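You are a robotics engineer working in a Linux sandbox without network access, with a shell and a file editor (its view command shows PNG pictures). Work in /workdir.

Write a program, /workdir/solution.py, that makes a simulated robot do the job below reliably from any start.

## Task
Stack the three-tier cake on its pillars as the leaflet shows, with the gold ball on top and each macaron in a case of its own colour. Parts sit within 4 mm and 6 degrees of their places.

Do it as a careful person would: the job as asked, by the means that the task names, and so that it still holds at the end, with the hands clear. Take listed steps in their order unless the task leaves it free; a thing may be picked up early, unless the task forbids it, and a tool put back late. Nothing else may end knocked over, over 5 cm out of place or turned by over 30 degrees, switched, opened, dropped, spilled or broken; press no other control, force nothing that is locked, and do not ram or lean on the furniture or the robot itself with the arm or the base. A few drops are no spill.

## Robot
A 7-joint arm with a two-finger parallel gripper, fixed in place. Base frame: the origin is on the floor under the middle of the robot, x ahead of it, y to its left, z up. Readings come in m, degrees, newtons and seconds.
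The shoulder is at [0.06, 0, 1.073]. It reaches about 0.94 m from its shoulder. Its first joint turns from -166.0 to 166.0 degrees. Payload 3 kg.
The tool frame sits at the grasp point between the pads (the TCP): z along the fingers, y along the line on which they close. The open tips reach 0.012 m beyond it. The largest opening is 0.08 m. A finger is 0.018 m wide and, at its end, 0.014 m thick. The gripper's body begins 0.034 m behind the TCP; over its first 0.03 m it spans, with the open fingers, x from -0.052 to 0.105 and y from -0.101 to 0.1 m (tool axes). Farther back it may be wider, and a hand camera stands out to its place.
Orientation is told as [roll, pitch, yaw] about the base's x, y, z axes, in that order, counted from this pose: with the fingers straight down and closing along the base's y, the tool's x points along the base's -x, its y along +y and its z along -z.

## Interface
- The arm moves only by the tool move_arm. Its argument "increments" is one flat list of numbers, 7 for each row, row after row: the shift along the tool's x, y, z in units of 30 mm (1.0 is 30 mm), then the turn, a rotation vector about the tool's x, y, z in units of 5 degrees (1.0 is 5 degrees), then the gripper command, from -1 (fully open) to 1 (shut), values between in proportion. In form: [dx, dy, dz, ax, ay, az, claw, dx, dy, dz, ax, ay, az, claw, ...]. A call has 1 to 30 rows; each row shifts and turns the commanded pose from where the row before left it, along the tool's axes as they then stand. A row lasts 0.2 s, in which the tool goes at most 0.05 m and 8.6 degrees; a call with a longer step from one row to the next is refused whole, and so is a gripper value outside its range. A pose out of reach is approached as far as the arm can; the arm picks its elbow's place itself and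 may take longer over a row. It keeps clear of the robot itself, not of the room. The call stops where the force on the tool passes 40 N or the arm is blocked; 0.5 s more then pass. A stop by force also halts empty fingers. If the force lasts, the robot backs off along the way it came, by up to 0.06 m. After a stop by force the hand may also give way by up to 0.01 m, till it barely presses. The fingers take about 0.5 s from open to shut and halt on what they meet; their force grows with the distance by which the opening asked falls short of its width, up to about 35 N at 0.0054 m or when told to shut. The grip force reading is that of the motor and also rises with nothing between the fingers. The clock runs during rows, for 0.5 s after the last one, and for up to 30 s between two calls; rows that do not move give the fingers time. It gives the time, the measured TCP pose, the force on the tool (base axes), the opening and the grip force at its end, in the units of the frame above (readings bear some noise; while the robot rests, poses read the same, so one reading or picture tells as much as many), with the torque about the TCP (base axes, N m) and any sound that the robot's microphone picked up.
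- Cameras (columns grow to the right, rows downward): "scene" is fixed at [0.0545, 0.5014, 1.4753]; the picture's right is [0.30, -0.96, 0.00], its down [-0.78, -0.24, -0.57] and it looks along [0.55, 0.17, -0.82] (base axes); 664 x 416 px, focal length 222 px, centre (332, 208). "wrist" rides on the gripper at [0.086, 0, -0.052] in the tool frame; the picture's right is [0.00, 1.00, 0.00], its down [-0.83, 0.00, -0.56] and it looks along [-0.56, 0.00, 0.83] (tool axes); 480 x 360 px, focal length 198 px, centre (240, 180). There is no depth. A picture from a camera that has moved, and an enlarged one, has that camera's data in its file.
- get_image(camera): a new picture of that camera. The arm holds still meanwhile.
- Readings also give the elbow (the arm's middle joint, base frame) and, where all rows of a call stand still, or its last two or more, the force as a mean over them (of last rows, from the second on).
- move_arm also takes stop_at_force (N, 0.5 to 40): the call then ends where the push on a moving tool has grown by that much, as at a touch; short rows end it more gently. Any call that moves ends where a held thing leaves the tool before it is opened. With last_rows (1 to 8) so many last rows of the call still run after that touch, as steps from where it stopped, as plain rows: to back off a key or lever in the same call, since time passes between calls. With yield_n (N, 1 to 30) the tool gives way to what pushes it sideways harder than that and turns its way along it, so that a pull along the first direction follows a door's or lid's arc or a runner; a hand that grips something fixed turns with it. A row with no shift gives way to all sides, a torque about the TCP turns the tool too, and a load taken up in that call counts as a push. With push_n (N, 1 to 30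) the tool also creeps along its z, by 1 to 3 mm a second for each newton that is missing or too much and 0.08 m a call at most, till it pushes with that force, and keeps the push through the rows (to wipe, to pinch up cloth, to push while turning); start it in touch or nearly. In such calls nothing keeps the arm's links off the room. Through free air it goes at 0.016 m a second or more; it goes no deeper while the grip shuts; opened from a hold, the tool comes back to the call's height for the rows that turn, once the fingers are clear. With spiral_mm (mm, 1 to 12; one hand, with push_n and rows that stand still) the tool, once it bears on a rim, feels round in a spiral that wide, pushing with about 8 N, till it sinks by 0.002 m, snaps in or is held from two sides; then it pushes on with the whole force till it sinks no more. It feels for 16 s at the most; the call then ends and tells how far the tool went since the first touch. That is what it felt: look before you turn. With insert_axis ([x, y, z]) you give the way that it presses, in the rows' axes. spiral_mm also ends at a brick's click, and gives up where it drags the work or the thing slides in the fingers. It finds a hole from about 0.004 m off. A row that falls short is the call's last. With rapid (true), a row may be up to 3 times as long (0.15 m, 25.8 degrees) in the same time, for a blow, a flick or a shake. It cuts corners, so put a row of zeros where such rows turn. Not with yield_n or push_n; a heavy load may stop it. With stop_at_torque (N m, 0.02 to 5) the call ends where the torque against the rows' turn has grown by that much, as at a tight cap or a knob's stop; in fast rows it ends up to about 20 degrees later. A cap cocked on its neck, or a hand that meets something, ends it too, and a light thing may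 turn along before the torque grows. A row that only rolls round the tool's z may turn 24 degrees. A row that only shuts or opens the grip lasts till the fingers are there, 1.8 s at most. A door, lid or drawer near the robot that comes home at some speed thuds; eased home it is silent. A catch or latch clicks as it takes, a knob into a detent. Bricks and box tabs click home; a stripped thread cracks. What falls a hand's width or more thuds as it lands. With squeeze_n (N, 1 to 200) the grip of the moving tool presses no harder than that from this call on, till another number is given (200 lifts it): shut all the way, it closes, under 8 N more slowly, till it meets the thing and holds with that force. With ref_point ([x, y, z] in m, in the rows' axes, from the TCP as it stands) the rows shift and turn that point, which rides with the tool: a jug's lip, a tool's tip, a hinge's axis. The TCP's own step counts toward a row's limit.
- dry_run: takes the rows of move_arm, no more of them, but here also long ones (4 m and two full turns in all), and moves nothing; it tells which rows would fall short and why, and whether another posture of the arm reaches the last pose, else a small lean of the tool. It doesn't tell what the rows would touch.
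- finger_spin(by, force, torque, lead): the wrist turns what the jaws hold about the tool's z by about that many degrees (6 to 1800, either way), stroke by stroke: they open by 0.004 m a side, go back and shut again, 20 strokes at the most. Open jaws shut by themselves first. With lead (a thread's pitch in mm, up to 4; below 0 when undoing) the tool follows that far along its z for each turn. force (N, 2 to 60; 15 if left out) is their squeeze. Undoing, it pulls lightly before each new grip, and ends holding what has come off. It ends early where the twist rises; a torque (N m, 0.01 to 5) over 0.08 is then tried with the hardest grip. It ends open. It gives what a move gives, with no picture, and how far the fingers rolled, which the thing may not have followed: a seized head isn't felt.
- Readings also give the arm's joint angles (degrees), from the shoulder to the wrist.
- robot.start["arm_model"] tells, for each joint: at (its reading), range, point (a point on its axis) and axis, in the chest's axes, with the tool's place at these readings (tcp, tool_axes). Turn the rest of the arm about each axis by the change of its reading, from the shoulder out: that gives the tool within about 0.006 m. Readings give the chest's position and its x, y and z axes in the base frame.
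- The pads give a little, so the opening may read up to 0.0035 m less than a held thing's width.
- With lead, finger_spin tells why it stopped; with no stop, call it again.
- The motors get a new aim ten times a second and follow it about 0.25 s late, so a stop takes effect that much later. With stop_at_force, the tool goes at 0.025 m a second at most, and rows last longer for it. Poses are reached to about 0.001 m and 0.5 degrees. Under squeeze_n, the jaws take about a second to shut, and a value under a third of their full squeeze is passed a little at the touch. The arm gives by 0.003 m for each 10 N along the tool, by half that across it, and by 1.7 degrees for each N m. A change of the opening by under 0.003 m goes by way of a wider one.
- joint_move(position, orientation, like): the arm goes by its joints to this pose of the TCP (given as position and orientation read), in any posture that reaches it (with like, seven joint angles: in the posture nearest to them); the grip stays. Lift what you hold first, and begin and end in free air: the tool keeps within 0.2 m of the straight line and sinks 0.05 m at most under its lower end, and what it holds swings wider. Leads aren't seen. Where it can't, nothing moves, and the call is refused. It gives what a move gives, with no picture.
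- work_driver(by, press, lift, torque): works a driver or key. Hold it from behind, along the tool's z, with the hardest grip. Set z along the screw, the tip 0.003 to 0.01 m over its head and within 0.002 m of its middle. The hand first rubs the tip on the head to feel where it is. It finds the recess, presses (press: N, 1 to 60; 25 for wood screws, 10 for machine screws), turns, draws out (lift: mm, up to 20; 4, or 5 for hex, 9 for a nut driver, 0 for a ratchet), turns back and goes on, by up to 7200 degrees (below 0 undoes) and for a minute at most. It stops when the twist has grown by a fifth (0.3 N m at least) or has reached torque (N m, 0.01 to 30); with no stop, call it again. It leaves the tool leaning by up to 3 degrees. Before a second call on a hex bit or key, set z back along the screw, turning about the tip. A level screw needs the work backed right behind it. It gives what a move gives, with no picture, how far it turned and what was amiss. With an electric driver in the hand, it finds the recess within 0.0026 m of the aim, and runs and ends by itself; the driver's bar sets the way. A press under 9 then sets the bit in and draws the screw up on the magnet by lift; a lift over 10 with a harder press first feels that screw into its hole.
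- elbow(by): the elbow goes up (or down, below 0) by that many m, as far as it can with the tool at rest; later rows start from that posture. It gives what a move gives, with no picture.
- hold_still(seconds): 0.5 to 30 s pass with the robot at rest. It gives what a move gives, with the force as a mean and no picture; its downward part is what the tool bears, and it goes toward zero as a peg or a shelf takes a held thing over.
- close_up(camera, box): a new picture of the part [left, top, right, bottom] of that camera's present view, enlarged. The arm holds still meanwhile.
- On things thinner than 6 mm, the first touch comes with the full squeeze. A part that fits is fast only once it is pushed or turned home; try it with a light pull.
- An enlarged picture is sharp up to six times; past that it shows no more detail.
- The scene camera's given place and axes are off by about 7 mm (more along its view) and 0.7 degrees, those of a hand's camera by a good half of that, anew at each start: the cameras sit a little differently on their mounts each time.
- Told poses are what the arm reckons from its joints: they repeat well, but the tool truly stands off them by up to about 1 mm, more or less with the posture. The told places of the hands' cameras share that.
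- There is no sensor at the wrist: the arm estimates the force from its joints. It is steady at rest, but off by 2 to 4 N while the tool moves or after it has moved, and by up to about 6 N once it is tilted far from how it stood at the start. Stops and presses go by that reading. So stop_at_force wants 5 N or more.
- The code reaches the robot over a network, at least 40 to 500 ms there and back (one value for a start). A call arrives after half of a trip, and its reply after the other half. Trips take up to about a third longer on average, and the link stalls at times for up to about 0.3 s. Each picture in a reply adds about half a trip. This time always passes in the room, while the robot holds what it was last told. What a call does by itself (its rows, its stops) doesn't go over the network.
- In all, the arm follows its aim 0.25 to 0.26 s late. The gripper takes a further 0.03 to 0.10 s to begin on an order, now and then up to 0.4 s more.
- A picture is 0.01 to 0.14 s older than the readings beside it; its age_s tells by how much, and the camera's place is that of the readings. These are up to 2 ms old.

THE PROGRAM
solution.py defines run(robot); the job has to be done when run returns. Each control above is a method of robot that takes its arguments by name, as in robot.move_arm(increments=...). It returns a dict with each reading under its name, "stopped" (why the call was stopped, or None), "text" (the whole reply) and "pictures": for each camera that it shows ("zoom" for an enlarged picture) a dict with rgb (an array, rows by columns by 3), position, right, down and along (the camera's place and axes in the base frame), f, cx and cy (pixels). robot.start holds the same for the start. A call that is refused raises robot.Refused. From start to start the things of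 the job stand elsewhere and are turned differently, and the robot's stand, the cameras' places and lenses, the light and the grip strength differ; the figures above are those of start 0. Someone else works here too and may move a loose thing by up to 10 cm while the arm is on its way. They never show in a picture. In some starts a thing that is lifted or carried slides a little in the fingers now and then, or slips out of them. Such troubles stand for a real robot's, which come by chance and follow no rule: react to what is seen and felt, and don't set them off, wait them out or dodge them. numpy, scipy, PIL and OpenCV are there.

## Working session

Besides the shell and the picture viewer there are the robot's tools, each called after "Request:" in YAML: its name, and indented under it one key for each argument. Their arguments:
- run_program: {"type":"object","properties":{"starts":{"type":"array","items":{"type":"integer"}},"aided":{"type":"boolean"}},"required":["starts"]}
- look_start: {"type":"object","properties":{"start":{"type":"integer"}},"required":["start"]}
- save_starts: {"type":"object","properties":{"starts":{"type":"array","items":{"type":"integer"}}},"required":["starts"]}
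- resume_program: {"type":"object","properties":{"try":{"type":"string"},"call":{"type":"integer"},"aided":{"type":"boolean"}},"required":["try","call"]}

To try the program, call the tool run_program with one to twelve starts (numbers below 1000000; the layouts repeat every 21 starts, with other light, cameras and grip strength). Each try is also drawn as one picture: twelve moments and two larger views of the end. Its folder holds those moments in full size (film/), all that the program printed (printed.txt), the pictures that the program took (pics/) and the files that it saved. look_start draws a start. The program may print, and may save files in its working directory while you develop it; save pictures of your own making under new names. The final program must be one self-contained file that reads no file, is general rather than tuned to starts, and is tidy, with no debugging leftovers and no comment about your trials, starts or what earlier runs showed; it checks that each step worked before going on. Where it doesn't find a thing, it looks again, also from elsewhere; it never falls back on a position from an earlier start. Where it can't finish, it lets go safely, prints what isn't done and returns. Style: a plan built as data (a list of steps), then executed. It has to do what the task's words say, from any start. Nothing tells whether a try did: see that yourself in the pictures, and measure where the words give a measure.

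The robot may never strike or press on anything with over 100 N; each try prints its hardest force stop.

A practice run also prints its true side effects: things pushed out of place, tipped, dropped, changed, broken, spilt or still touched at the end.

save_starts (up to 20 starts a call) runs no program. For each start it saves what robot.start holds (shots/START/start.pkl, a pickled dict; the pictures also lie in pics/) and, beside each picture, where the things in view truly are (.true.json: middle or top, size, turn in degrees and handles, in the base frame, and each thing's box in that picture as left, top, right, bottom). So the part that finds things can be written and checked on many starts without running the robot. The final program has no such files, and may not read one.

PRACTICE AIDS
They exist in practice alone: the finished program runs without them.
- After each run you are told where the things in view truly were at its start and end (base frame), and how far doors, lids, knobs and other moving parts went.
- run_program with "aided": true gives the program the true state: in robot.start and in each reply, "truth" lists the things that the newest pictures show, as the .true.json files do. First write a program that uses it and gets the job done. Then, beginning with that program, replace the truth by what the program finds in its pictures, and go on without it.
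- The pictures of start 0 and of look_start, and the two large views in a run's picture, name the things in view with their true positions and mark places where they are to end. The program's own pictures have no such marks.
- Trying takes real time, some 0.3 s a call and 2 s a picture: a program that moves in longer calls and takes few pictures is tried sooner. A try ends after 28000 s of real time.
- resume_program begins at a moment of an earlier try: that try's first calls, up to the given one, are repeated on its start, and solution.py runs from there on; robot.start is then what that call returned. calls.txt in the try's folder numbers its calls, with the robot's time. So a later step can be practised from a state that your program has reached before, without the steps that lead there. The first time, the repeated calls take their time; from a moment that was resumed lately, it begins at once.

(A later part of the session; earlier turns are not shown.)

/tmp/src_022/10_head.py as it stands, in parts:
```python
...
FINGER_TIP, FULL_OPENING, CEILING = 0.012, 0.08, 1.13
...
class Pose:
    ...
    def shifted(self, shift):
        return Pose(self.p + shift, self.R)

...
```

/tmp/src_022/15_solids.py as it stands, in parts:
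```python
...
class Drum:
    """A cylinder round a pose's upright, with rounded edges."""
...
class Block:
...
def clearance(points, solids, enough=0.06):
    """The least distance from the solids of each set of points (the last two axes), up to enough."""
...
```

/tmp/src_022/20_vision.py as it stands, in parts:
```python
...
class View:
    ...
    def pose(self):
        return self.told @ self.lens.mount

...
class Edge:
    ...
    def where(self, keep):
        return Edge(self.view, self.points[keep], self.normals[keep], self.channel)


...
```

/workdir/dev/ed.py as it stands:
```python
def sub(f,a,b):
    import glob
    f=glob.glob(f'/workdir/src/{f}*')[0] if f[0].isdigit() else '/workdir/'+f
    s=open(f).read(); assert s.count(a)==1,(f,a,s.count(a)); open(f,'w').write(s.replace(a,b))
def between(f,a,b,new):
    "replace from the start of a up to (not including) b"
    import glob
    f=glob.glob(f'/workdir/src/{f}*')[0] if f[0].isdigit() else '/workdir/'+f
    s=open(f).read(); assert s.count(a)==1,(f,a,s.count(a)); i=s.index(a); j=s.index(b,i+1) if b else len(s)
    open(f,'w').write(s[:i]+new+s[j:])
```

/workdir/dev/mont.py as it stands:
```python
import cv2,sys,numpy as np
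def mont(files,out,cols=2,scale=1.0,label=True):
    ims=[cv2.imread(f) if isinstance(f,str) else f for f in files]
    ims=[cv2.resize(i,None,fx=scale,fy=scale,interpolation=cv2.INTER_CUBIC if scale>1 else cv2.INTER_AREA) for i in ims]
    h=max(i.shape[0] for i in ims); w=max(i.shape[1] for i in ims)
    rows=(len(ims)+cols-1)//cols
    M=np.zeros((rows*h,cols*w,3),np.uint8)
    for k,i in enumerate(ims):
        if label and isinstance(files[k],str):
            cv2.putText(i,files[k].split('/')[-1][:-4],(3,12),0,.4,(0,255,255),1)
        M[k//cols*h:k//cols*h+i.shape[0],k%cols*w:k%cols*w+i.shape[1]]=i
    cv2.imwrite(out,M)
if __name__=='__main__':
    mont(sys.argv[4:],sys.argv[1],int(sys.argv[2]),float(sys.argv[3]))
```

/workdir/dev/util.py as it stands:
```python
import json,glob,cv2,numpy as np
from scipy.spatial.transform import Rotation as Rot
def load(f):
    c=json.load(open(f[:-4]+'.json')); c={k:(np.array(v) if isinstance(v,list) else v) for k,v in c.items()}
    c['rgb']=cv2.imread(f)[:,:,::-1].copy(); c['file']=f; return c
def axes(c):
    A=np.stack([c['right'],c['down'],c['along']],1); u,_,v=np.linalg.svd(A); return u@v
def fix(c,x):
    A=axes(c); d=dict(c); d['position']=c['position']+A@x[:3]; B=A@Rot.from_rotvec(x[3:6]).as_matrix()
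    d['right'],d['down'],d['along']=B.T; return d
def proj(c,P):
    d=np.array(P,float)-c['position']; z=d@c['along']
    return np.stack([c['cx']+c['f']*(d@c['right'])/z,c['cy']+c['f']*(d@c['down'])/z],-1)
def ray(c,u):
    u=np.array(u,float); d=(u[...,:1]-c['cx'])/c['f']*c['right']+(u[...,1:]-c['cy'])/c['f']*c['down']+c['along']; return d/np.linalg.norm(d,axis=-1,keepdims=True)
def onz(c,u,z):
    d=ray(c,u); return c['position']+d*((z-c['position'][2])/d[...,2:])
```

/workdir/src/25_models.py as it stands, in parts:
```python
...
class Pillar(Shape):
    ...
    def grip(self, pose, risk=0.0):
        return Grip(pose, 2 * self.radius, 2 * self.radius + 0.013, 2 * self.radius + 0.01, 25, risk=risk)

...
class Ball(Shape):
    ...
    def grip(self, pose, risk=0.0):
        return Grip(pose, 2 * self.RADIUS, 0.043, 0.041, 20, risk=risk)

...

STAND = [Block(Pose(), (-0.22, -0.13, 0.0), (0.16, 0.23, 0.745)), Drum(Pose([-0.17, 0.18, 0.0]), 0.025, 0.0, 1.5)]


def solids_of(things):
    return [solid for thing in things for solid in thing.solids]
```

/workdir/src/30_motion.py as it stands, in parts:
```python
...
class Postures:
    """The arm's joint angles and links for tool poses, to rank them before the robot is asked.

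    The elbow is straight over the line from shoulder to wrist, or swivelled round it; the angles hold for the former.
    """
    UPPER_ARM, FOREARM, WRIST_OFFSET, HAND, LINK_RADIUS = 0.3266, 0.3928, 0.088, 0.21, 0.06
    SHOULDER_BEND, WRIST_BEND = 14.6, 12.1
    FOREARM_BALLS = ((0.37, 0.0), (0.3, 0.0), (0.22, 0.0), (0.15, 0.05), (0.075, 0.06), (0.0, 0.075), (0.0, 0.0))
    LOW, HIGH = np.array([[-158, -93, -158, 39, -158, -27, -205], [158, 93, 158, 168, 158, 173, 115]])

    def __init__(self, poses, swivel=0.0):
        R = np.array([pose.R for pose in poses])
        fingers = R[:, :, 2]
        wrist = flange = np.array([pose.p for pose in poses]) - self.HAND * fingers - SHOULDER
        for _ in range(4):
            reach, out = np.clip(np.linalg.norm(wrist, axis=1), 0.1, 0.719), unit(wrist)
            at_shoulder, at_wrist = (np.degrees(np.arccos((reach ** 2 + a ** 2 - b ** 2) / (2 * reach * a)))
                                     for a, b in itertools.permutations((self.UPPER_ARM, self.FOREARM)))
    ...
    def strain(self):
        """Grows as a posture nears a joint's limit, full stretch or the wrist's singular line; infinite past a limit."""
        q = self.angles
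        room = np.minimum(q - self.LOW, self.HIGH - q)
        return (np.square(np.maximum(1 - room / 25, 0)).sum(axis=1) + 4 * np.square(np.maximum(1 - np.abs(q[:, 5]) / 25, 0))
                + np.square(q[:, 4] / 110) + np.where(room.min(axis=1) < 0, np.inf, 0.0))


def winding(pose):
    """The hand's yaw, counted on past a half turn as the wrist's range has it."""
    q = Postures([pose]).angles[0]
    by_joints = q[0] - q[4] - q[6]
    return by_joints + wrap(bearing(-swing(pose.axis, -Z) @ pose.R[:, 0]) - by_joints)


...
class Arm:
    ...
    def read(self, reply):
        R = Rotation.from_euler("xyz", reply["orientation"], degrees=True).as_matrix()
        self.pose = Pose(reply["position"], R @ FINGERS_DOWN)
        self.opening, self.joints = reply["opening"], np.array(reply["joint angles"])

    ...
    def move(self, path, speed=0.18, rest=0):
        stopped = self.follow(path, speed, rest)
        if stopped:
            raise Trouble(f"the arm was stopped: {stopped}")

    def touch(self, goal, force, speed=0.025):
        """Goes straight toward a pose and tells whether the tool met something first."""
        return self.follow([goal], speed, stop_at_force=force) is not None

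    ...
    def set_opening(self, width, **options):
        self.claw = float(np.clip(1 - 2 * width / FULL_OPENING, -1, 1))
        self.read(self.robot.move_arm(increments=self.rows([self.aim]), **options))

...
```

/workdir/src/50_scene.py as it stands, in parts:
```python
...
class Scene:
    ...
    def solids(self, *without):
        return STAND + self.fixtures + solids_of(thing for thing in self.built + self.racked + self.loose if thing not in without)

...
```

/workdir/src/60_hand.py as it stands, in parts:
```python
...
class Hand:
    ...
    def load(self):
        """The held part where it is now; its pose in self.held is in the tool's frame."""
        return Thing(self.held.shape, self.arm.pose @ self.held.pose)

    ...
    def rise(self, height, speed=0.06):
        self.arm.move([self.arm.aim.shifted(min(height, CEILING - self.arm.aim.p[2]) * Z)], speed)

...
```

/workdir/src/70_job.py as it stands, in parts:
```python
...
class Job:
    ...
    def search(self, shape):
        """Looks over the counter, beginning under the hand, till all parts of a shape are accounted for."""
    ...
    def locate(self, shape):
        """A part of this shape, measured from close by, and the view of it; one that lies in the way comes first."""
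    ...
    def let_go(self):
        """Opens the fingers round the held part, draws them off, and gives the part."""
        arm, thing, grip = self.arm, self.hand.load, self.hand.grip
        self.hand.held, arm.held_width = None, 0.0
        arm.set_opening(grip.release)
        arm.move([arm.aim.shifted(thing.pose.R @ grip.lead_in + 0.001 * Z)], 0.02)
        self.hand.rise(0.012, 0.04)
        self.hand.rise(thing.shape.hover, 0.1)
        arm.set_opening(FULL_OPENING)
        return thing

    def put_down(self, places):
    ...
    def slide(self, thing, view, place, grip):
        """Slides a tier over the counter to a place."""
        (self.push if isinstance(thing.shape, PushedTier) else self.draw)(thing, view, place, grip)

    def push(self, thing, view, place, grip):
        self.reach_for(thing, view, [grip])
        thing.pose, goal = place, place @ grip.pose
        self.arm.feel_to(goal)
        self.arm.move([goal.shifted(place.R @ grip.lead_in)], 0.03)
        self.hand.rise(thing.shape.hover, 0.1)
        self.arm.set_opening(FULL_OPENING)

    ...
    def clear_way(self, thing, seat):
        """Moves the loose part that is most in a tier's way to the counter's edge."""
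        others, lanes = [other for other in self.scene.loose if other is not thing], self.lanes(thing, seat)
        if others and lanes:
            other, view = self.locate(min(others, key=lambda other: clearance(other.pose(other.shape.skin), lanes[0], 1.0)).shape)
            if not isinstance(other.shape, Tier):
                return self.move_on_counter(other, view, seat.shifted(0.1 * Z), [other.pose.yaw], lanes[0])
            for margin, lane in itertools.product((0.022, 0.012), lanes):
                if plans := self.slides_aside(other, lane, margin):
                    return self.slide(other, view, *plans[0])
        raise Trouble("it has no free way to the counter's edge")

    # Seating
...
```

Request:
run_program:
  starts: [0,3,4,8]
  aided: true

```text
start 0: the program ran to its end; ended at 2740 s after 1690 calls; force stops 0; side effects: none; picture: runs/024_start0/film.png
truly, at the start (base frame, m): middle tier middle [0.128, 0.736, 0.774], turned -84.0 degrees; top tier middle [0.028, 0.561, 0.77], turned -46.0 degrees; long pillar middle [0.562, 0.398, 0.801], turned 130.0 degrees; long pillar middle [0.592, 0.363, 0.801], turned 130.0 degrees; long pillar middle [0.621, 0.327, 0.801], turned 130.0 degrees; long pillar middle [0.65, 0.292, 0.801], turned 130.0 degrees; short pillar middle [0.521, 0.363, 0.792], turned 130.0 degrees; short pillar middle [0.55, 0.328, 0.792], turned 130.0 degrees; short pillar middle [0.58, 0.293, 0.792], turned 130.0 degrees; short pillar middle [0.609, 0.257, 0.792], turned 130.0 degrees; chocolate ball middle [0.614, 0.144, 0.754], turned -108.0 degrees; teal macaron middle [0.689, 0.448, 0.752], turned 0.0 degrees; yellow macaron middle [0.441, 0.227, 0.757], turned -146.0 degrees; pink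 macaron middle [0.554, -0.008, 0.752], turned -42.0 degrees; teal macaron middle [0.458, 0.058, 0.752], turned -159.0 degrees; yellow macaron middle [0.77, 0.293, 0.752], turned -140.0 degrees
truly, at the end (base frame, m): middle tier middle [0.128, 0.736, 0.774], turned -84.0 degrees; top tier middle [-0.026, 0.545, 0.77], turned -44.0 degrees; long pillar middle [0.562, 0.398, 0.801], turned 130.0 degrees; long pillar middle [0.592, 0.363, 0.801], turned 130.0 degrees; long pillar middle [0.621, 0.327, 0.801], turned 130.0 degrees; long pillar middle [0.65, 0.292, 0.801], turned 130.0 degrees; short pillar middle [0.521, 0.363, 0.792], turned 130.0 degrees; short pillar middle [0.55, 0.328, 0.792], turned 130.0 degrees; short pillar middle [0.58, 0.293, 0.792], turned 130.0 degrees; short pillar middle [0.609, 0.257, 0.792], turned 130.0 degrees; chocolate ball middle [0.615, 0.146, 0.754], turned -108.0 degrees; teal macaron middle [0.689, 0.448, 0.752], turned 0.0 degrees; yellow macaron middle [0.746, 0.128, 0.752], turned 167.0 degrees; pink macaron middle [0.554, -0.008, 0.752], turned -42.0 degrees; teal macaron middle [0.458, 0.058, 0.752], turned -159.0 degrees; yellow macaron middle [0.77, 0.293, 0.752], turned -140.0 degrees
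mid: there is no way to grip it
mid: there is no way to grip it
mid: there is no way to grip it
mid: there is no way to grip it
mid: there is no way to grip it
mid: there is no way to grip it
mid: there is no way to grip it
mid: there is no way to grip it
top: the fingers met something on the way

start 3: the program ran to its end; ended at 1546 s after 588 calls; force stops 0; side effects: tc top on the floor; picture: runs/024_start3/film.png
truly, at the start (base frame, m): middle tier middle [0.351, 0.565, 0.774], turned -59.0 degrees; top tier middle [0.202, 0.453, 0.77], turned -130.0 degrees; long pillar middle [0.755, 0.245, 0.801], turned 137.0 degrees; long pillar middle [0.789, 0.214, 0.801], turned 137.0 degrees; long pillar middle [0.822, 0.183, 0.801], turned 137.0 degrees; long pillar middle [0.856, 0.152, 0.801], turned 137.0 degrees; short pillar middle [0.718, 0.206, 0.792], turned 137.0 degrees; short pillar middle [0.752, 0.175, 0.792], turned 137.0 degrees; short pillar middle [0.786, 0.143, 0.792], turned 137.0 degrees; short pillar middle [0.819, 0.112, 0.792], turned 137.0 degrees; chocolate ball middle [0.776, 0.393, 0.751], turned 27.0 degrees; teal macaron middle [0.595, 0.13, 0.757], turned -176.0 degrees; yellow macaron middle [0.782, 0.056, 0.756], turned 50.0 degrees; pink macaron middle [0.734, -0.074, 0.752], turned 120.0 degrees; teal macaron middle [0.659, -0.002, 0.757], turned -162.0 degrees; yellow macaron middle [0.713, 0.038, 0.757], turned 127.0 degrees
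truly, at the end (base frame, m): middle tier middle [0.231, 0.388, 0.774], turned -76.0 degrees; top tier middle [0.166, 0.427, 0.03], turned -81.0 degrees; long pillar middle [0.755, 0.245, 0.801], turned 137.0 degrees; long pillar middle [0.789, 0.214, 0.801], turned 137.0 degrees; long pillar middle [0.822, 0.183, 0.801], turned 137.0 degrees; long pillar middle [0.856, 0.152, 0.801], turned 137.0 degrees; short pillar middle [0.718, 0.206, 0.792], turned 137.0 degrees; short pillar middle [0.752, 0.175, 0.792], turned 137.0 degrees; short pillar middle [0.786, 0.143, 0.792], turned 137.0 degrees; short pillar middle [0.819, 0.112, 0.792], turned 137.0 degrees; chocolate ball middle [0.776, 0.393, 0.751], turned 27.0 degrees; teal macaron middle [0.595, 0.13, 0.757], turned -176.0 degrees; yellow macaron middle [0.782, 0.056, 0.756], turned 50.0 degrees; pink macaron middle [0.734, -0.074, 0.752], turned 120.0 degrees; teal macaron middle [0.659, -0.002, 0.757], turned -162.0 degrees; yellow macaron middle [0.793, -0.028, 0.752], turned 127.0 degrees
mid: the fingers met something on the way
mid: there is no clear way to the next pose
mid: there is no clear way to the next pose
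mid: there is no clear way to the next pose
mid: there is no clear way to the next pose
mid: there is no clear way to the next pose
mid: there is no clear way to the next pose
mid: it has no free way to the counter's edge
top: no top tier is in sight
top: no top tier is in sight
top: no top tier is in sight

start 4: the program ran to its end; ended at 1024 s after 488 calls; force stops 0; side effects: none; picture: runs/024_start4/film.png
truly, at the start (base frame, m): middle tier middle [0.25, 0.693, 0.774], turned -46.0 degrees; top tier middle [0.101, 0.586, 0.77], turned 83.0 degrees; long pillar middle [0.706, 0.395, 0.801], turned 160.0 degrees; long pillar middle [0.749, 0.38, 0.801], turned 160.0 degrees; long pillar middle [0.792, 0.364, 0.801], turned 160.0 degrees; long pillar middle [0.835, 0.348, 0.801], turned 160.0 degrees; short pillar middle [0.687, 0.345, 0.792], turned 160.0 degrees; short pillar middle [0.73, 0.329, 0.792], turned 160.0 degrees; short pillar middle [0.773, 0.313, 0.792], turned 160.0 degrees; short pillar middle [0.816, 0.297, 0.792], turned 160.0 degrees; chocolate ball middle [0.601, 0.148, 0.756], turned 93.0 degrees; teal macaron middle [0.707, 0.008, 0.752], turned 79.0 degrees; yellow macaron middle [0.464, 0.172, 0.756], turned 55.0 degrees; pink macaron middle [0.662, 0.188, 0.754], turned 63.0 degrees; teal macaron middle [0.58, 0.206, 0.757], turned -34.0 degrees; yellow macaron middle [0.597, 0.017, 0.755], turned -140.0 degrees
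truly, at the end (base frame, m): middle tier middle [0.176, 0.726, 0.774], turned -46.0 degrees; top tier middle [0.006, 0.588, 0.77], turned 82.0 degrees; long pillar middle [0.706, 0.395, 0.801], turned 160.0 degrees; long pillar middle [0.749, 0.38, 0.801], turned 160.0 degrees; long pillar middle [0.792, 0.364, 0.801], turned 160.0 degrees; long pillar middle [0.835, 0.348, 0.801], turned 160.0 degrees; short pillar middle [0.687, 0.345, 0.792], turned 160.0 degrees; short pillar middle [0.73, 0.329, 0.792], turned 160.0 degrees; short pillar middle [0.773, 0.313, 0.792], turned 160.0 degrees; short pillar middle [0.816, 0.297, 0.792], turned 160.0 degrees; chocolate ball middle [0.601, 0.148, 0.756], turned 93.0 degrees; teal macaron middle [0.707, 0.008, 0.752], turned 79.0 degrees; yellow macaron middle [0.464, 0.172, 0.756], turned 55.0 degrees; pink macaron middle [0.662, 0.188, 0.754], turned 63.0 degrees; teal macaron middle [0.58, 0.206, 0.757], turned -34.0 degrees; yellow macaron middle [0.597, 0.017, 0.755], turned -140.0 degrees
mid: the fingers met something on the way
mid: there is no clear way to the next pose
mid: there is no clear way to the next pose
mid: it has no free way to the counter's edge
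mid: it has no free way to the counter's edge
mid: it has no free way to the counter's edge
mid: it has no free way to the counter's edge
mid: it has no free way to the counter's edge
top: the fingers met something on the way
top: the fingers met something on the way
top: there is no clear way to the next pose
top: there is no clear way to the next pose
top: there is no clear way to the next pose
top: there is no clear way to the next pose
top: the fingers met something on the way
top: there is no clear way to the next pose

start 8: the program ran to its end; ended at 373 s after 116 calls; force stops 0; side effects: none; picture: runs/024_start8/film.png
truly, at the start (base frame, m): middle tier middle [0.142, 0.74, 0.774], turned 133.0 degrees; top tier middle [0.051, 0.585, 0.77], turned -58.0 degrees; long pillar middle [0.553, 0.392, 0.801], turned 140.0 degrees; long pillar middle [0.588, 0.362, 0.801], turned 140.0 degrees; long pillar middle [0.623, 0.332, 0.801], turned 140.0 degrees; long pillar middle [0.658, 0.303, 0.801], turned 140.0 degrees; short pillar middle [0.518, 0.351, 0.792], turned 140.0 degrees; short pillar middle [0.553, 0.321, 0.792], turned 140.0 degrees; short pillar middle [0.588, 0.291, 0.792], turned 140.0 degrees; short pillar middle [0.623, 0.262, 0.792], turned 140.0 degrees; chocolate ball middle [0.741, 0.369, 0.751], turned -149.0 degrees; teal macaron middle [0.657, 0.048, 0.752], turned 32.0 degrees; yellow macaron middle [0.48, 0.198, 0.757], turned -97.0 degrees; pink macaron middle [0.405, 0.119, 0.752], turned 136.0 degrees; teal macaron middle [0.543, 0.074, 0.756], turned 38.0 degrees; yellow macaron middle [0.743, 0.187, 0.752], turned -139.0 degrees
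truly, at the end (base frame, m): middle tier middle [-0.066, 0.613, 0.774], turned 132.0 degrees; top tier middle [0.111, 0.526, 0.77], turned -57.0 degrees; long pillar middle [0.553, 0.392, 0.801], turned 140.0 degrees; long pillar middle [0.588, 0.362, 0.801], turned 140.0 degrees; long pillar middle [0.623, 0.332, 0.801], turned 140.0 degrees; long pillar middle [0.658, 0.303, 0.801], turned 140.0 degrees; short pillar middle [0.518, 0.351, 0.792], turned 140.0 degrees; short pillar middle [0.553, 0.321, 0.792], turned 140.0 degrees; short pillar middle [0.588, 0.291, 0.792], turned 140.0 degrees; short pillar middle [0.623, 0.262, 0.792], turned 140.0 degrees; chocolate ball middle [0.741, 0.369, 0.751], turned -149.0 degrees; teal macaron middle [0.657, 0.048, 0.752], turned 32.0 degrees; yellow macaron middle [0.48, 0.198, 0.757], turned -97.0 degrees; pink macaron middle [0.405, 0.119, 0.752], turned 136.0 degrees; teal macaron middle [0.543, 0.074, 0.756], turned 38.0 degrees; yellow macaron middle [0.743, 0.187, 0.752], turned -139.0 degrees
mid: no middle tier is in sight
mid: no middle tier is in sight
mid: no middle tier is in sight
top: no top tier is in sight
top: no top tier is in sight
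top: no top tier is in sight
```

```bash
cd /workdir; for s in 3 4 8; do echo "--- $s"; grep -v "dry:" runs/024_start$s/log.txt | cut -c1-215 | head -24; done
```

```text
--- 3
[51 p16] survey cake [502.4 332.7 739.5] yaw 0.0 lean 0.0 at [-24.3 199.    0. ] mount [-0.  -3.   2.1] loose ['gold', 'midd', 'pink', 'pink', 'teal', 'teal', 'top ', 'yell', 'yell', 'yell'] racked 9 fixtures 1 (42.
[56 p18] remeasure middle tier True [0.87, 0.87] err [ 1.   0.2 -1.3] tilt 0.1/0 dyaw -0.3 (0.4)
[56 p18] choose_grips 0  (0.0)
[56 p18] slides_to_edge 0 from [-295.1  256.8   -0.8] yaw 76 to None (0.2)
[56 p18] slides_to_edge 50 from [-295.1  256.8   -0.8] yaw 76 to [-430.1   46.5    0. ] yaw 68 grip 199 (4.6)
[60 p20] remeasure top tier True [0.96, 0.96] err [ 0.3  0.2 -1.7] tilt 0.4/0 dyaw -5.0 (0.2)
[64 p21] remeasure top tier True [0.97, 0.99] err [ 0.3  0.  -1.5] tilt 0.2/0 dyaw -5.0 (0.3)
[69 p22] reach_for 0.94 (0.5)
[70 p22]    stopped: stopped in row 4: the force on the tool changed by as much as was asked; the commanded pose now lies on the ro [0.4, 0.3, -0.5]
[70 p22] slide TROUBLE Trouble the fingers met something on the way
[77 p24] remeasure middle tier True [0.86, 0.86] err [ 0.7  0.2 -1.2] tilt 0.1/0 dyaw -0.3 (0.3)
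[77 p24] choose_grips 0  (0.0)
[77 p24] slides_to_edge 0 from [-295.3  256.6   -0.7] yaw 76 to None (0.0)
[77 p24] slides_to_edge 51 from [-295.3  256.6   -0.7] yaw 76 to [-430.3   46.5    0. ] yaw 68 grip 199 (4.1)
[81 p26] remeasure yellow macaron False [0.0, 0.0] err [-416.4  571.8   -5.9] tilt 5.2/0 (0.1)
[87 p28] examine yellow macaron False 0.78 at [-355.9  260.9   27.1] err [-401.1  573.1    9.6] tilt 39.7/0 (2.6)
[92 p30] remeasure yellow macaron True [1.0, 1.0] err [-0.   0.7  1.3] tilt 1.6/0 (0.1)
[92 p30] choose_grips 6 [712.8  38.8 765.7] r 0.65 q [ 4. -2. 33.  5.] lean 2 (1.6)
[96 p31] remeasure yellow macaron True [1.0, 1.0] err [0.2 0.5 0.2] tilt 0.5/0 (0.1)
[103 p32] measure_held [1.0, 0.66] open 40.0 g11.7 in hand [1.  0.4 7.8] axis [-1.2 -0.1] err [-0.4  0.8 -0.5] tilt 1.0/0 (0.2)
[106 p33] measure_held [1.0, 0.68] open 40.0 g11.7 in hand [0.6 0.4 7.9] axis [-1.  -0.2] err [ 0.   0.6 -1. ] tilt 0.2/0 (0.2)
[109 p33] lower True off [ 0.5 -0.4 -0.1] hand [793.4 -28.  759.3] r 0.73 q [-2. -1. 45. -1.] lean 1 (0.0)
[114 p33] let_go [0.793, -0.028, 0.752] t0 (0.0)
[114 p33] put_down yellow macaron [435.9 149.7  11.9] (0.4)
--- 4
[49 p16] survey cake [432.9 403.6 740.6] yaw 89.7 lean 0.0 at [ -8.5 199.2   0. ] mount [-2.3  3.5 -5.3] loose ['gold', 'midd', 'pink', 'pink', 'teal', 'teal', 'top ', 'yell', 'yell', 'yell'] racked 9 fixtures 1 (41
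[53 p18] remeasure middle tier True [0.88, 0.88] err [1.9 0.4 0.2] tilt 0.2/0 dyaw 0.1 (0.4)
[53 p18] choose_grips 0  (0.0)
[53 p18] slides_to_edge 0 from [-341.6  274.9   -0.5] yaw -1 to None (0.1)
[53 p18] slides_to_edge 44 from [-341.6  274.9   -0.5] yaw -1 to [-416.6   46.5    0. ] yaw -1 grip 213 (3.6)
[58 p20] remeasure top tier True [0.99, 0.99] err [ 1.3  0.9 -0.8] tilt 0.3/0 dyaw -38.0 (0.2)
[62 p21] remeasure top tier True [0.96, 1.0] err [ 1.   0.5 -0.4] tilt 0.2/0 dyaw -38.0 (0.3)
[67 p22] reach_for 0.97 (0.5)
[68 p22]    stopped: stopped in row 24: the force on the tool changed by as much as was asked; the commanded pose now lies on the r [-0.4, 2.0, -0.3]
[68 p22] slide TROUBLE Trouble the fingers met something on the way
[75 p24] remeasure middle tier True [0.88, 0.89] err [1.9 0.4 0.1] tilt 0.2/0 dyaw 0.0 (0.3)
[75 p24] choose_grips 0  (0.0)
[75 p24] slides_to_edge 28 from [-341.7  274.9   -0.5] yaw -1 to [-416.7   46.5    0. ] yaw -1 grip 213 (1.9)
[79 p25] remeasure middle tier True [0.87, 0.88] err [1.9 0.3 0.4] tilt 0.2/0 dyaw 0.0 (0.5)
[84 p26] reach_for 0.87 (0.6)
[86 p26] grasp [169.9 711.9 771.7] r 0.72 q [ 85. -25.  52.  24.] lean 19 real q [91.1, 56.0, -8.3, 78.2, -16.1, 50.2, 19.3] open 7.0 (0.7)
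[88 p27] measure_held [0.82, 0.87] open 5.6 g14.0 in hand [  1.4 -78.6  25.8] axis [ -0.2 -18.5] err [ 1.2 -0.4 -0.1] tilt 1.0/1 dyaw -0.8 (0.3)
[90 p28] measure_held [0.9, 0.88] open 5.6 g14.8 in hand [  1.4 -78.7  26.2] axis [ -0.1 -18.8] err [ 1.8 -0.2 -0.3] tilt 0.9/1 dyaw -1.2 (0.3)
[95 p28] let_go [0.038, 0.585, 0.774] t0 (0.0)
[95 p28] slide middle tier to [-416.7   46.5    0. ] [-44.9 603.3 771.5] r 0.61 q [104. -25.  47.  45.] lean 20 real q [109.1  32.1  -5.6 105.6 -18.7  52.5  38.6] (1.3)
[99 p30] remeasure middle tier True [0.91, 0.9] err [2.1 0.8 0.4] tilt 0.2/0 dyaw -0.3 (0.3)
[99 p30] choose_grips 2 [-25.5 548.4 763.7] r 0.55 q [121. -89.  90.  73.] lean 90 (0.0)
[99 p30] travel TROUBLE NoWay there is no clear way to the next pose
[99 p30] reach_for TROUBLE NoWay there is no clear way to the next pose
--- 8
[52 p16] survey cake [325.9 438.5 740.8] yaw 90.3 lean 0.0 at [  5.  198.9   0. ] mount [ -3.3  -1.8 -12.6] loose ['gold', 'midd', 'pink', 'pink', 'teal', 'teal', 'top ', 'yell', 'yell'] racked 9 fixtures 1 (36.8)
[57 p18] remeasure middle tier True [0.9, 0.9] err [ 0.7 -0.3  0.3] tilt 0.4/0 dyaw 0.4 (0.4)
[57 p18] choose_grips 0  (0.0)
[57 p18] slides_to_edge 0 from [-337.1  283.4   -0.5] yaw 88 to None (0.0)
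[57 p18] slides_to_edge 22 from [-337.1  283.4   -0.5] yaw 88 to [-397.1   46.5    0. ] yaw 88 grip 212 (3.9)
[61 p20] remeasure top tier True [0.94, 0.94] err [ 0.7 -0.  -0.3] tilt 0.4/0 dyaw 13.0 (0.2)
[65 p21] remeasure top tier True [0.95, 1.0] err [ 1.1  0.1 -0.3] tilt 0.1/0 dyaw 13.0 (0.4)
[70 p22] reach_for 0.98 (0.5)
[74 p22] slide top tier to [-207.9  109.2   -1.1] [ 65.3 571.1 768.3] r 0.57 q [ 94. -20.  56. -27.] lean 25 real q [ 88.4  35.6   6.5 104.3 -22.6  61.8 -26.2] (0.5)
[78 p24] remeasure middle tier True [0.89, 0.9] err [ 0.6 -0.3  0.7] tilt 0.3/0 dyaw 0.5 (0.4)
[78 p24] choose_grips 0  (0.0)
[78 p24] slides_to_edge 10 from [-337.2  283.4   -0.1] yaw 88 to [-397.2   46.5    0. ] yaw 88 grip 212 (0.8)
[82 p25] remeasure middle tier True [0.87, 0.86] err [ 0.6 -0.2  0.8] tilt 0.2/0 dyaw 0.4 (0.6)
[87 p26] reach_for 0.88 (0.7)
[89 p26] grasp [ 61.8 759.  772.7] r 0.76 q [ 94. -21.  66.  27.] lean 20 real q [97.1, 67.7, -5.8, 55.0, -15.0, 64.5, 24.9] open 5.6 (0.7)
[91 p27] measure_held [0.95, 0.95] open 5.7 g13.1 in hand [ -0.9 -78.1  26.6] axis [  0.4 -19.3] err [1.  0.6 0.6] tilt 0.8/0 dyaw 0.3 (0.3)
[93 p28] measure_held [0.97, 0.97] open 5.7 g13.6 in hand [ -0.6 -77.8  26.1] axis [  0.4 -19.3] err [1.  0.6 0.5] tilt 0.7/0 dyaw 1.0 (0.3)
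[98 p28] let_go [-0.066, 0.613, 0.774] t0 (0.0)
[98 p28] slide middle tier to [-397.2   46.5    0. ] [-148.5  632.2  771.6] r 0.67 q [112. -20.  57.  47.] lean 20 real q [114.4  42.4  -2.7  86.7 -15.7  64.1  44.4] (1.4)
[98 p28] travel TROUBLE NoWay there is no clear way to the next pose
[98 p28] travel TROUBLE NoWay there is no clear way to the next pose
[98 p28] travel TROUBLE NoWay there is no clear way to the next pose
[98 p28] travel TROUBLE NoWay there is no clear way to the next pose
[98 p28] travel TROUBLE NoWay there is no clear way to the next pose
```

```bash
cd /workdir; grep -v "dry:" runs/024_start0/log.txt | cut -c1-215 | (head -14; echo ...; tail -22)
```

```text
[50 p16] survey cake [325.1 438.6 740.4] yaw 90.3 lean 0.0 at [  4.5 198.6   0. ] mount [ 2.  -1.6 -4.7] loose ['gold', 'midd', 'pink', 'pink', 'teal', 'teal', 'top ', 'yell', 'yell', 'yell'] racked 9 fixtures 1 (39
[54 p18] remeasure middle tier True [0.88, 0.88] err [ 0.   0.4 -0.3] tilt 0.2/0 dyaw 0.0 (0.4)
[54 p18] choose_grips 0  (0.0)
[54 p18] slides_to_edge 0 from [-345.2  270.7   -0.7] yaw 51 to None (0.0)
[54 p18] slides_to_edge 13 from [-345.2  270.7   -0.7] yaw 51 to [-405.2   46.5    0. ] yaw 44 grip 220 (3.9)
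[59 p20] remeasure top tier True [1.0, 1.0] err [ 0.7  1.1 -1. ] tilt 0.3/0 dyaw 1.0 (0.2)
[63 p21] remeasure top tier True [1.0, 1.0] err [ 0.8  1.1 -0.7] tilt 0.1/0 dyaw 1.0 (0.4)
[68 p22] reach_for 0.97 (0.5)
[72 p22] slide top tier to [-207.8   76.8   -1.4] [ 42.3 548.3 767.6] r 0.55 q [ 96. -19.  54. -25.] lean 25 real q [ 95.3  32.6   1.4 109.3 -18.7  59.8 -25.7] (0.5)
[76 p24] remeasure middle tier True [0.89, 0.89] err [-0.2  0.5 -0.2] tilt 0.2/0 dyaw -0.0 (0.3)
[76 p24] choose_grips 0  (0.0)
[76 p24] slides_to_edge 0 from [-345.4  270.6   -0.6] yaw 51 to None (0.0)
[76 p24] slides_to_edge 13 from [-345.4  270.6   -0.6] yaw 51 to [-405.4   46.5    0. ] yaw 43 grip 220 (3.4)
[81 p26] remeasure yellow macaron True [1.0, 1.0] err [-0.9 -0.6  2.1] tilt 0.5/0 (0.1)
...
[1634 p365] swing False [  46.   37.   31.  112.   31.   61. -134.] -> [  46.   37.   31.  112.   31.   61. -134.] z 0.85
[1638 p366] swing False [  49.   22.   27.  134.   69.   43. -142.] -> [  49.   22.   27.  134.   69.   43. -142.] z 0.85
[1640 p367] find_feet [0.78, 0.9] err [-0.2  0.9 -1. ] tilt 0.2/0 dyaw 0.8 (2.0)
[1640 p367] choose_grips 0  (0.0)
[1640 p367] slides_to_edge 55 from [-304.5   41.    -1.5] yaw -0 to [-319.5   27.     0. ] yaw -0 grip 43 (0.5)
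[1644 p368] remeasure top tier True [0.85, 0.78] err [-0.2  0.8 -0.3] tilt 0.1/0 dyaw 0.8 (0.3)
[1649 p369] reach_for 0.7 (0.4)
[1653 p369] slide top tier to [-319.5   27.     0. ] [ 38.5 543.3 771.2] r 0.54 q [  91.   34.   27. -118.] lean 15 real q [  76.8   23.9   12.4  127.9   20.    30.1 -107.4] (0.4)
[1657 p371] remeasure top tier True [1.0, 0.99] err [-0.1  0.6 -1.2] tilt 0.3/0 dyaw 0.8 (0.2)
[1664 p373] find_feet [0.69, 0.92] err [-0.1  0.6 -1.2] tilt 0.3/0 dyaw 1.3 (2.9)
[1664 p373] choose_grips 4 [-74.5 517.4 762. ] r 0.53 q [ 128.  -83.   92. -107.] lean 90 (0.0)
[1669 p374] remeasure top tier True [0.91, 0.9] err [-0.1  0.6 -0.9] tilt 0.4/0 dyaw 1.3 (0.2)
[1674 p375] reach_for 0.72 (8.9)
[1676 p375] grasp [-83.6 529.6 762.9] r 0.55 q [ 127.  -70.   99. -114.] lean 90 real q [128.9, 60.6, -2.1, 94.4, -68.7, 97.8, -114.2] open 13.7 (8.9)
[1679 p376] measure_held [0.94, 0.94] open 13.7 g35.1 in hand [ 1.   7.2 59.3] axis [-0.8 89.2] err [ 0.3  1.3 -0.1] tilt 0.4/0 dyaw 0.2 (0.4)
[1679 p376] FETCHED
[1682 p377] measure_held [0.94, 0.93] open 13.7 g34.4 in hand [ 0.6  7.  59.6] axis [-0.7 89.3] err [-0.2  0.5  0.2] tilt 0.3/1 dyaw 0.0 (0.4)
[1685 p377]    stopped: stopped in row 9: the force on the tool changed by as much as was asked; the commanded pose now lies on the ro [3.4, -0.3, 2.5]
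[1685 p377] lower True off [0.3 0.2 1. ] hand [-82.6 527.8 763.2] r 0.55 q [ 128.  -71.   98. -114.] lean 90 (0.0)
[1690 p377] let_go [-0.026, 0.545, 0.77] t0 (0.0)
[1690 p377] put_down top tier [-319.9   27.1   29.7] (0.5)
[1690 p377] end real 3887 cpu 546
```

```bash
cd /workdir; grep -v "dry:" runs/024_start3/log.txt | cut -c1-200 | sed -n '25,60p' | grep -v "macaron\|measure_held"; cat > /tmp/a.py <<'E'
exec(open('/workdir/dev/off.py').read())
import re,collections
D=pickle.load(open('runs/023_start0/stand.pkl','rb'))
for g,q,room,t in D:
    if 'meet' in t and room>0.005:
        m=re.search(r'\(row (\d+)',t); P=Postures([Pose(*g)])
        print(round(room,3),round(clearance(P.links,STAND[:1],.3)[0]-.06,3),q.round(),m.group(1),re.search(r'row ([\d, ]*)',t).group(1)[-9:],end=' | ')
print()
print(sorted(int(q[0]) for g,q,room,t in D if 'fall short' not in t)[-30:])
E
python3 /tmp/a.py | cut -c1-2500
```

```text
[119 p35] remeasure middle tier True [0.87, 0.88] err [ 0.8  0.3 -1.1] tilt 0.1/0 dyaw -0.3 (0.4)
[119 p35] choose_grips 0  (0.0)
[119 p35] slides_to_edge 24 from [-295.3  256.8   -0.5] yaw 76 to [-430.3   46.5    0. ] yaw 68 grip 199 (2.4)
[123 p36] remeasure middle tier True [0.87, 0.87] err [ 0.8  0.2 -0.7] tilt 0.1/0 dyaw -0.3 (0.5)
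[128 p37] reach_for 0.91 (0.7)
[130 p37] grasp [277.2 601.2 770.7] r 0.64 q [ 74. -29.  43.  32.] lean 20 real q [77.7, 43.7, -4.6, 101.0, -24.6, 41.7, 29.2] open 7.7 (0.7)
[133 p38]     ['heard: thud']
[139 p39] let_go [0.109, 0.511, 0.774] t0 (0.0)
[139 p39] slide middle tier to [-430.3   46.5    0. ] [ 37.4 557.7 770.3] r 0.56 q [ 96. -22.  46.  56.] lean 20 real q [ 95.   26.2   1.3 114.9 -19.7  53.4  53.9] (1.5)
[143 p41] remeasure middle tier True [0.88, 0.88] err [ 0.6 -0.2 -1.1] tilt 0.3/0 dyaw 0.4 (0.3)
[143 p41] choose_grips 2 [ 40.2 480.8 762.3] r 0.48 q [118. -85.  90.  81.] lean 90 (0.0)
[143 p41] travel TROUBLE NoWay there is no clear way to the next pose
[143 p41] reach_for TROUBLE NoWay there is no clear way to the next pose
[143 p41] grasp TROUBLE NoWay there is no clear way to the next pose
[150 p43] remeasure middle tier True [0.93, 0.93] err [ 0.7 -0.4 -0.9] tilt 0.2/0 dyaw 0.3 (0.3)
[150 p43] choose_grips 0  (0.0)
[150 p43] slides_to_edge 8 from [-427.7   46.8   -0.4] yaw 68 to [-397.7   46.5    0. ] yaw 68 grip -33 (0.9)
[154 p44] remeasure middle tier True [0.88, 0.86] err [ 0.8 -0.5 -0.6] tilt 0.2/0 dyaw 0.3 (0.6)
[159 p45] reach_for 0.9 (1.7)
[161 p45] grasp [127.4 428.6 771.2] r 0.43 q [ 67. 141.  18. -86.] lean 20 real q [86.1, 24.3, 3.0, 138.3, 117.2, 4.0, -40.1] open 5.3 (1.7)
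[170 p47] let_go [0.129, 0.491, 0.774] t0 (0.0)
[170 p47] slide middle tier to [-397.7   46.5    0. ] [148.2 407.2 770.3] r 0.42 q [ 62. 138.  19. -88.] lean 20 real q [ 80.3   4.8   6.1 154.8  75.6   5.4  -1.1] (2.4)
[174 p49] remeasure middle tier True [0.88, 0.87] err [ 0.6  0.2 -1.2] tilt 0.2/0 dyaw -0.4 (0.3)
[174 p49] choose_grips 2 [ 60.4 461.  761.9] r 0.46 q [117. -87.  90. -96.] lean 90 (0.0)
[174 p49] travel TROUBLE NoWay there is no clear way to the next pose
[174 p49] reach_for TROUBLE NoWay there is no clear way to the next pose
[174 p49] grasp TROUBLE NoWay there is no clear way to the next pose
[181 p51] remeasure middle tier True [0.87, 0.87] err [ 0.3  0.3 -1.2] tilt 0.2/0 dyaw -0.4 (0.4)
[181 p51] choose_grips 0  (0.0)
[181 p51] slides_to_edge 64 from [-400.2   47.    -0.7] yaw 69 to [-280.2   46.5    0. ] yaw 61 grip -10 (2.8)
[185 p52] remeasure middle tier True [0.86, 0.86] err [ 0.5  0.2 -0.8] tilt 0.1/0 dyaw -0.4 (0.6)
[190 p53] reach_for 0.88 (0.7)
0.016 0.101 [140.  58.   0. 100. -41. 107.  76.] 11 , 17, 19  | 0.038 0.056 [ 157.   51.    0.  116.  -90.   90. -102.] 18 , 28, 29  | 0.013 0.043 [ 151.   51.    0.  117.  -95.   89. -102.] 18 , 28, 29  | 0.016 0.037 [152.  48.   0. 125. -61.  93. -96.] 17 , 28, 29  | 0.035 0.075 [154.  54.   0. 109. -80.  93.  73.] 9 , 28, 29  | 0.027 0.186 [147.  74.   0.  65. -48. 120.  61.] 28 28  | 0.017 0.107 [146.  57.   0. 102. -45. 105.  75.] 10 , 28, 29  | 0.032 0.059 [ 154.   53.    0.  112.  -94.   89. -105.] 18 18  | 0.032 0.068 [155.  50.   0. 119. -56.  96. -99.] 18 , 24, 25  | 0.026 0.121 [149.  59.   0.  97. -53. 105.  71.] 9 , 28, 29  | 0.023 0.184 [146.  77.   0.  60. -52. 120.  58.] 28 28  | 0.018 0.051 [151.  51.   0. 118. -74.  93.  79.] 9 , 28, 29  | 0.008 0.042 [ 154.   50.    0.  121. -107.   87.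  -99.] 17 , 28, 29  | 0.007 0.054 [144.  52.   0. 114. -60.  97.  78.] 10 , 28, 29  | 0.006 0.042 [ 146.   51.    0.  117.  -74.   93. -101.] 19 , 21, 22  | 0.016 0.045 [ 153.   51.    0.  117. -108.   86.   79.] 8 , 28, 29  | 0.01 0.045 [145.  53.   0. 111. -82.  92.  75.] 15 15  | 0.047 0.141 [155.  64.   0.  88. -76.  98.  63.] 8 , 28, 29  | 0.035 0.109 [153.  58.   0.  99. -68.  99.  69.] 8 , 28, 29  | 0.041 0.066 [158.  50.   0. 120. -61.  95.  81.] 9 , 28, 29  | 0.025 0.187 [148.  79.   0.  57. -53. 120.  56.] 19 , 28, 29  | 0.022 0.05 [ 152.   51.    0.  118.  -82.   92. -102.] 18 , 28, 29  | 0.014 0.046 [152.  49.   0. 122. -76.  92.  81.] 10 , 28, 29  | 0.012 0.038 [150.  49.   0. 123. -61.  94.  83.] 9 , 28, 29  | 0.028 0.074 [154.  50.   0. 118. -51.  97. -99.] 18 18  | 0.018 0.137 [143.  60.   0.  94. -32. 112.  77.] 9 , 28, 29  | 0.047 0.092 [158.  54.   0. 110. -65.  97.  75.] 9 , 28, 29  | 0.036 0.205 [152.  75.   0.  65. -44. 122.  63.] 8 , 28, 29  | 0.008 0.031 [149.  49.   0. 124. -61.  94. -97.] 18 , 28, 29  | 0.039 0.17 [153.  62.   0.  90. -41. 112.  72.] 8 , 28, 29  | 0.017 0.12 [142.  59.   0.  98. -35. 110.  77.] 10 , 28, 29  | 0.039 0.195 [ 152.   71.    0.   71.  -48.  117. -117.] 28 28, 29  | 0.007 0.05 [146.  51.   0. 117. -49.  98.  81.] 11 , 28, 29  | 0.006 0.043 [147.  50.   0. 119. -74.  93.  80.] 11 , 28, 29  | 0.019 0.051 [ 152.   50.    0.  119.  -73.   93. -100.] 18 , 26, 27  | 0.028 0.115 [150.  59.   0.  97. -59. 103.  70.] 9 , 28, 29  | 0.02 0.076 [151.  52.   0. 115. -53.  98.  79.] 10 , 28, 29  | 0.01 0.034 [156.  47.   0. 128. -79.  91.  85.] 9 , 28, 29  | 0.015 0.04 [155.  48.   0. 126. -75.  92.  84.] 9 , 28, 29
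[144, 144, 144, 144, 145, 145, 145, 146, 146, 148, 148, 148, 149, 149, 149, 149, 150, 150, 150, 151, 151, 152, 152, 154, 154, 154, 155, 156, 156, 157]
```

```bash
cd /workdir; cat > /tmp/e1.py <<'E'
exec(open('/workdir/dev/ed.py').read())
sub('25','''STAND = [Block(Pose(), (-0.22, -0.13, 0.0), (0.16, 0.23, 0.745)), Drum(Pose([-0.17, 0.18, 0.0]), 0.025, 0.0, 1.5)]


''','')
sub('50','return STAND + self.fixtures +','return self.fixtures +')
sub('30','''    The elbow is straight over the line from shoulder to wrist, or swivelled round it; the angles hold for the former.
''','''    The elbow is straight over the line from shoulder to wrist, or swivelled round it; the angles hold for the former.
    The robot's stand is in the wrist's way, and the camera's pole on it bounds the first joint.
''')
sub('30','''[158, 93, 158, 168, 158, 173, 115]])
''','''[141, 93, 158, 168, 158, 173, 115]])
    STAND = Block(Pose(), (-0.22, -0.13, 0.0), (0.16, 0.23, 0.745))
''')
between('30','''        """Grows as a posture nears''','def winding(','''        """Grows as a posture nears a joint's limit, full stretch, the stand or the wrist's singular line; infinite past a limit."""
        q, gap = self.angles, clearance(self.links, [self.STAND], 0.12) - self.LINK_RADIUS - 0.008
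        room = np.column_stack([np.minimum(q - self.LOW, self.HIGH - q) / 25, gap / 0.025])
        return (np.square(np.maximum(1 - room, 0)).sum(axis=1) + 4 * np.square(np.maximum(1 - np.abs(q[:, 5]) / 25, 0))
                + np.square(q[:, 4] / 110) + np.where(room.min(axis=1) < 0, np.inf, 0.0))


''')
between('70','''        thing.pose, goal = place, place @ grip.pose''','''        self.hand.rise(thing.shape.hover, 0.1)
        self.arm.set_opening(FULL_OPENING)

    def draw''','''        self.arm.touch(place @ grip.pose, 18.0)
        thing.pose = self.arm.pose @ grip.pose.inverse
        self.arm.move([self.arm.aim.shifted(thing.pose.R @ grip.lead_in)], 0.03)
''')
sub('70','''                    return self.slide(other, view, *plans[0])
''','''                    self.slide(other, view, *plans[0])
                    return self.locate(other.shape)
''')
E
python3 /tmp/e1.py && export OMP_NUM_THREADS=1 && time python3 dev/t_plan.py | grep -v "edges\|gold"
```

```text
   mid [-346.  268.] top [-293.   75.] | top drag 167 to [-166.   47.] turn 0 lean 15 q [ -12.   39. -201.] | mid drag -93 to [-376.   47.] turn -22 lean 20 q [-35.  37.  31.] grips 2 q [ 113.  -98.   88. -105.] [6s]
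      top tier | top drag 127 to [-151.   27.] turn 0 lean 15 q [   1.   40. -178.] grips 4 q [136. -85.  90. -89.] [1s]
   mid [-256.  277.] top [-370.  110.] | top drag -58 to [-441.  223.] turn 0 lean 0 q [ 0. 51. 14.] | mid drag -121 to [-316.   47.] turn 8 lean 20 q [-41.  31.  29.] grips 2 q [ 101.  -83.   93. -111.] [9s]
      top tier TROUBLE it has no free way to the counter's edge [1s]
   mid [-263.  253.] top [-234.   68.] | top drag 174 to [-170.   61.] turn 0 lean 25 q [-13.  64. -20.] | mid drag -127 to [-338.   47.] turn 15 lean 20 q [ -30.   43. -155.] grips 4 q [ 70. -79.  98.  54.] [5s]
      top tier | top drag 143 to [-125.   27.] turn 0 lean 0 q [   0.   24. -184.] grips 6 q [119. -80.  92.  80.] [1s]
   mid [-296.  257.] top [-322.   72.] | top drag 176 to [-216.   65.] turn 0 lean 25 q [-34.  40. -28.] | mid drag -137 to [-431.   46.] turn 22 lean 20 q [ -58.   23. -142.] grips 2 q [121. -86.  91.  81.] [4s]
      top tier | top drag 11 to [-411.   27.] turn 0 lean 0 q [ -0.  15. -68.] grips 6 q [133. -98.  90.  89.] [1s]
   mid [-343.  278.] top [-373.   95.] | mid drag -34 to [-208.   46.] turn 8 lean 20 q [ 97.  12. -41.] grips 2 q [135. -89.  90. -89.] [1s]
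      top tier | top drag 66 to [-403.   27.] turn 0 lean 0 q [  -0.   27. -114.] grips 6 q [ 138. -136.   92.   92.] [0s]
   mid [-327.  264.] top [-326.   77.] | top drag 174 to [-185.   63.] turn 0 lean 25 q [-18.  53. -22.] | mid drag -93 to [-342.   46.] turn 0 lean 20 q [ -55.   22. -155.] grips 2 q [ 97. -77.  96.  67.] [5s]
      top tier | top drag 113 to [-170.   27.] turn 0 lean 15 q [   6.   40. -169.] grips 4 q [132. -83.  90.  88.] [1s]
   mid [-267.  267.] top [-363.   92.] | top drag -55 to [-462.  233.] turn 0 lean 0 q [-0. 40.  5.] | mid drag -121 to [-342.   46.] turn 8 lean 20 q [-54.  24.  35.] grips 2 q [ 118.  -86.   91. -101.] [7s]
      top tier TROUBLE it has no free way to the counter's edge [1s]
   mid [-316.  284.] top [-294.   99.] | top drag 159 to [-202.   63.] turn 0 lean 25 q [-17.  53. -20.] | mid drag -120 to [-376.   46.] turn 8 lean 20 q [-49.  26.  32.] grips 2 q [ 113.  -86.   91. -104.] [4s]
      top tier | top drag 9 to [-442.   27.] turn 0 lean 0 q [ -0.  24. -53.] grips 6 q [ 126. -118.   87.   85.] [1s]
   mid [-337.  278.] top [-290.  104.] | top drag -175 to [-212.  111.] turn 0 lean 25 q [-22.  55. -30.] | mid drag -102 to [-382.   46.] turn 15 lean 20 q [ -53.   22. -161.] grips 2 q [  94.  -81.   94. -115.] [8s]
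      top tier | top drag 132 to [-137.   27.] turn 0 lean 15 q [  -1.   39. -182.] grips 2 q [129. -75.  91.  86.] [1s]
   mid [-307.  280.] top [-258.   64.] | top drag 6 to [-463.   43.] turn 0 lean 0 q [ -0.  41. -41.] | mid drag -98 to [-292.   47.] turn 0 lean 20 q [-51.  23.  22.] grips 4 q [108. -91.  90.  72.] [7s]
      top tier TROUBLE it has no free way to the counter's edge [1s]
real	0m52.626s
user	1m39.359s
sys	0m1.633s
```

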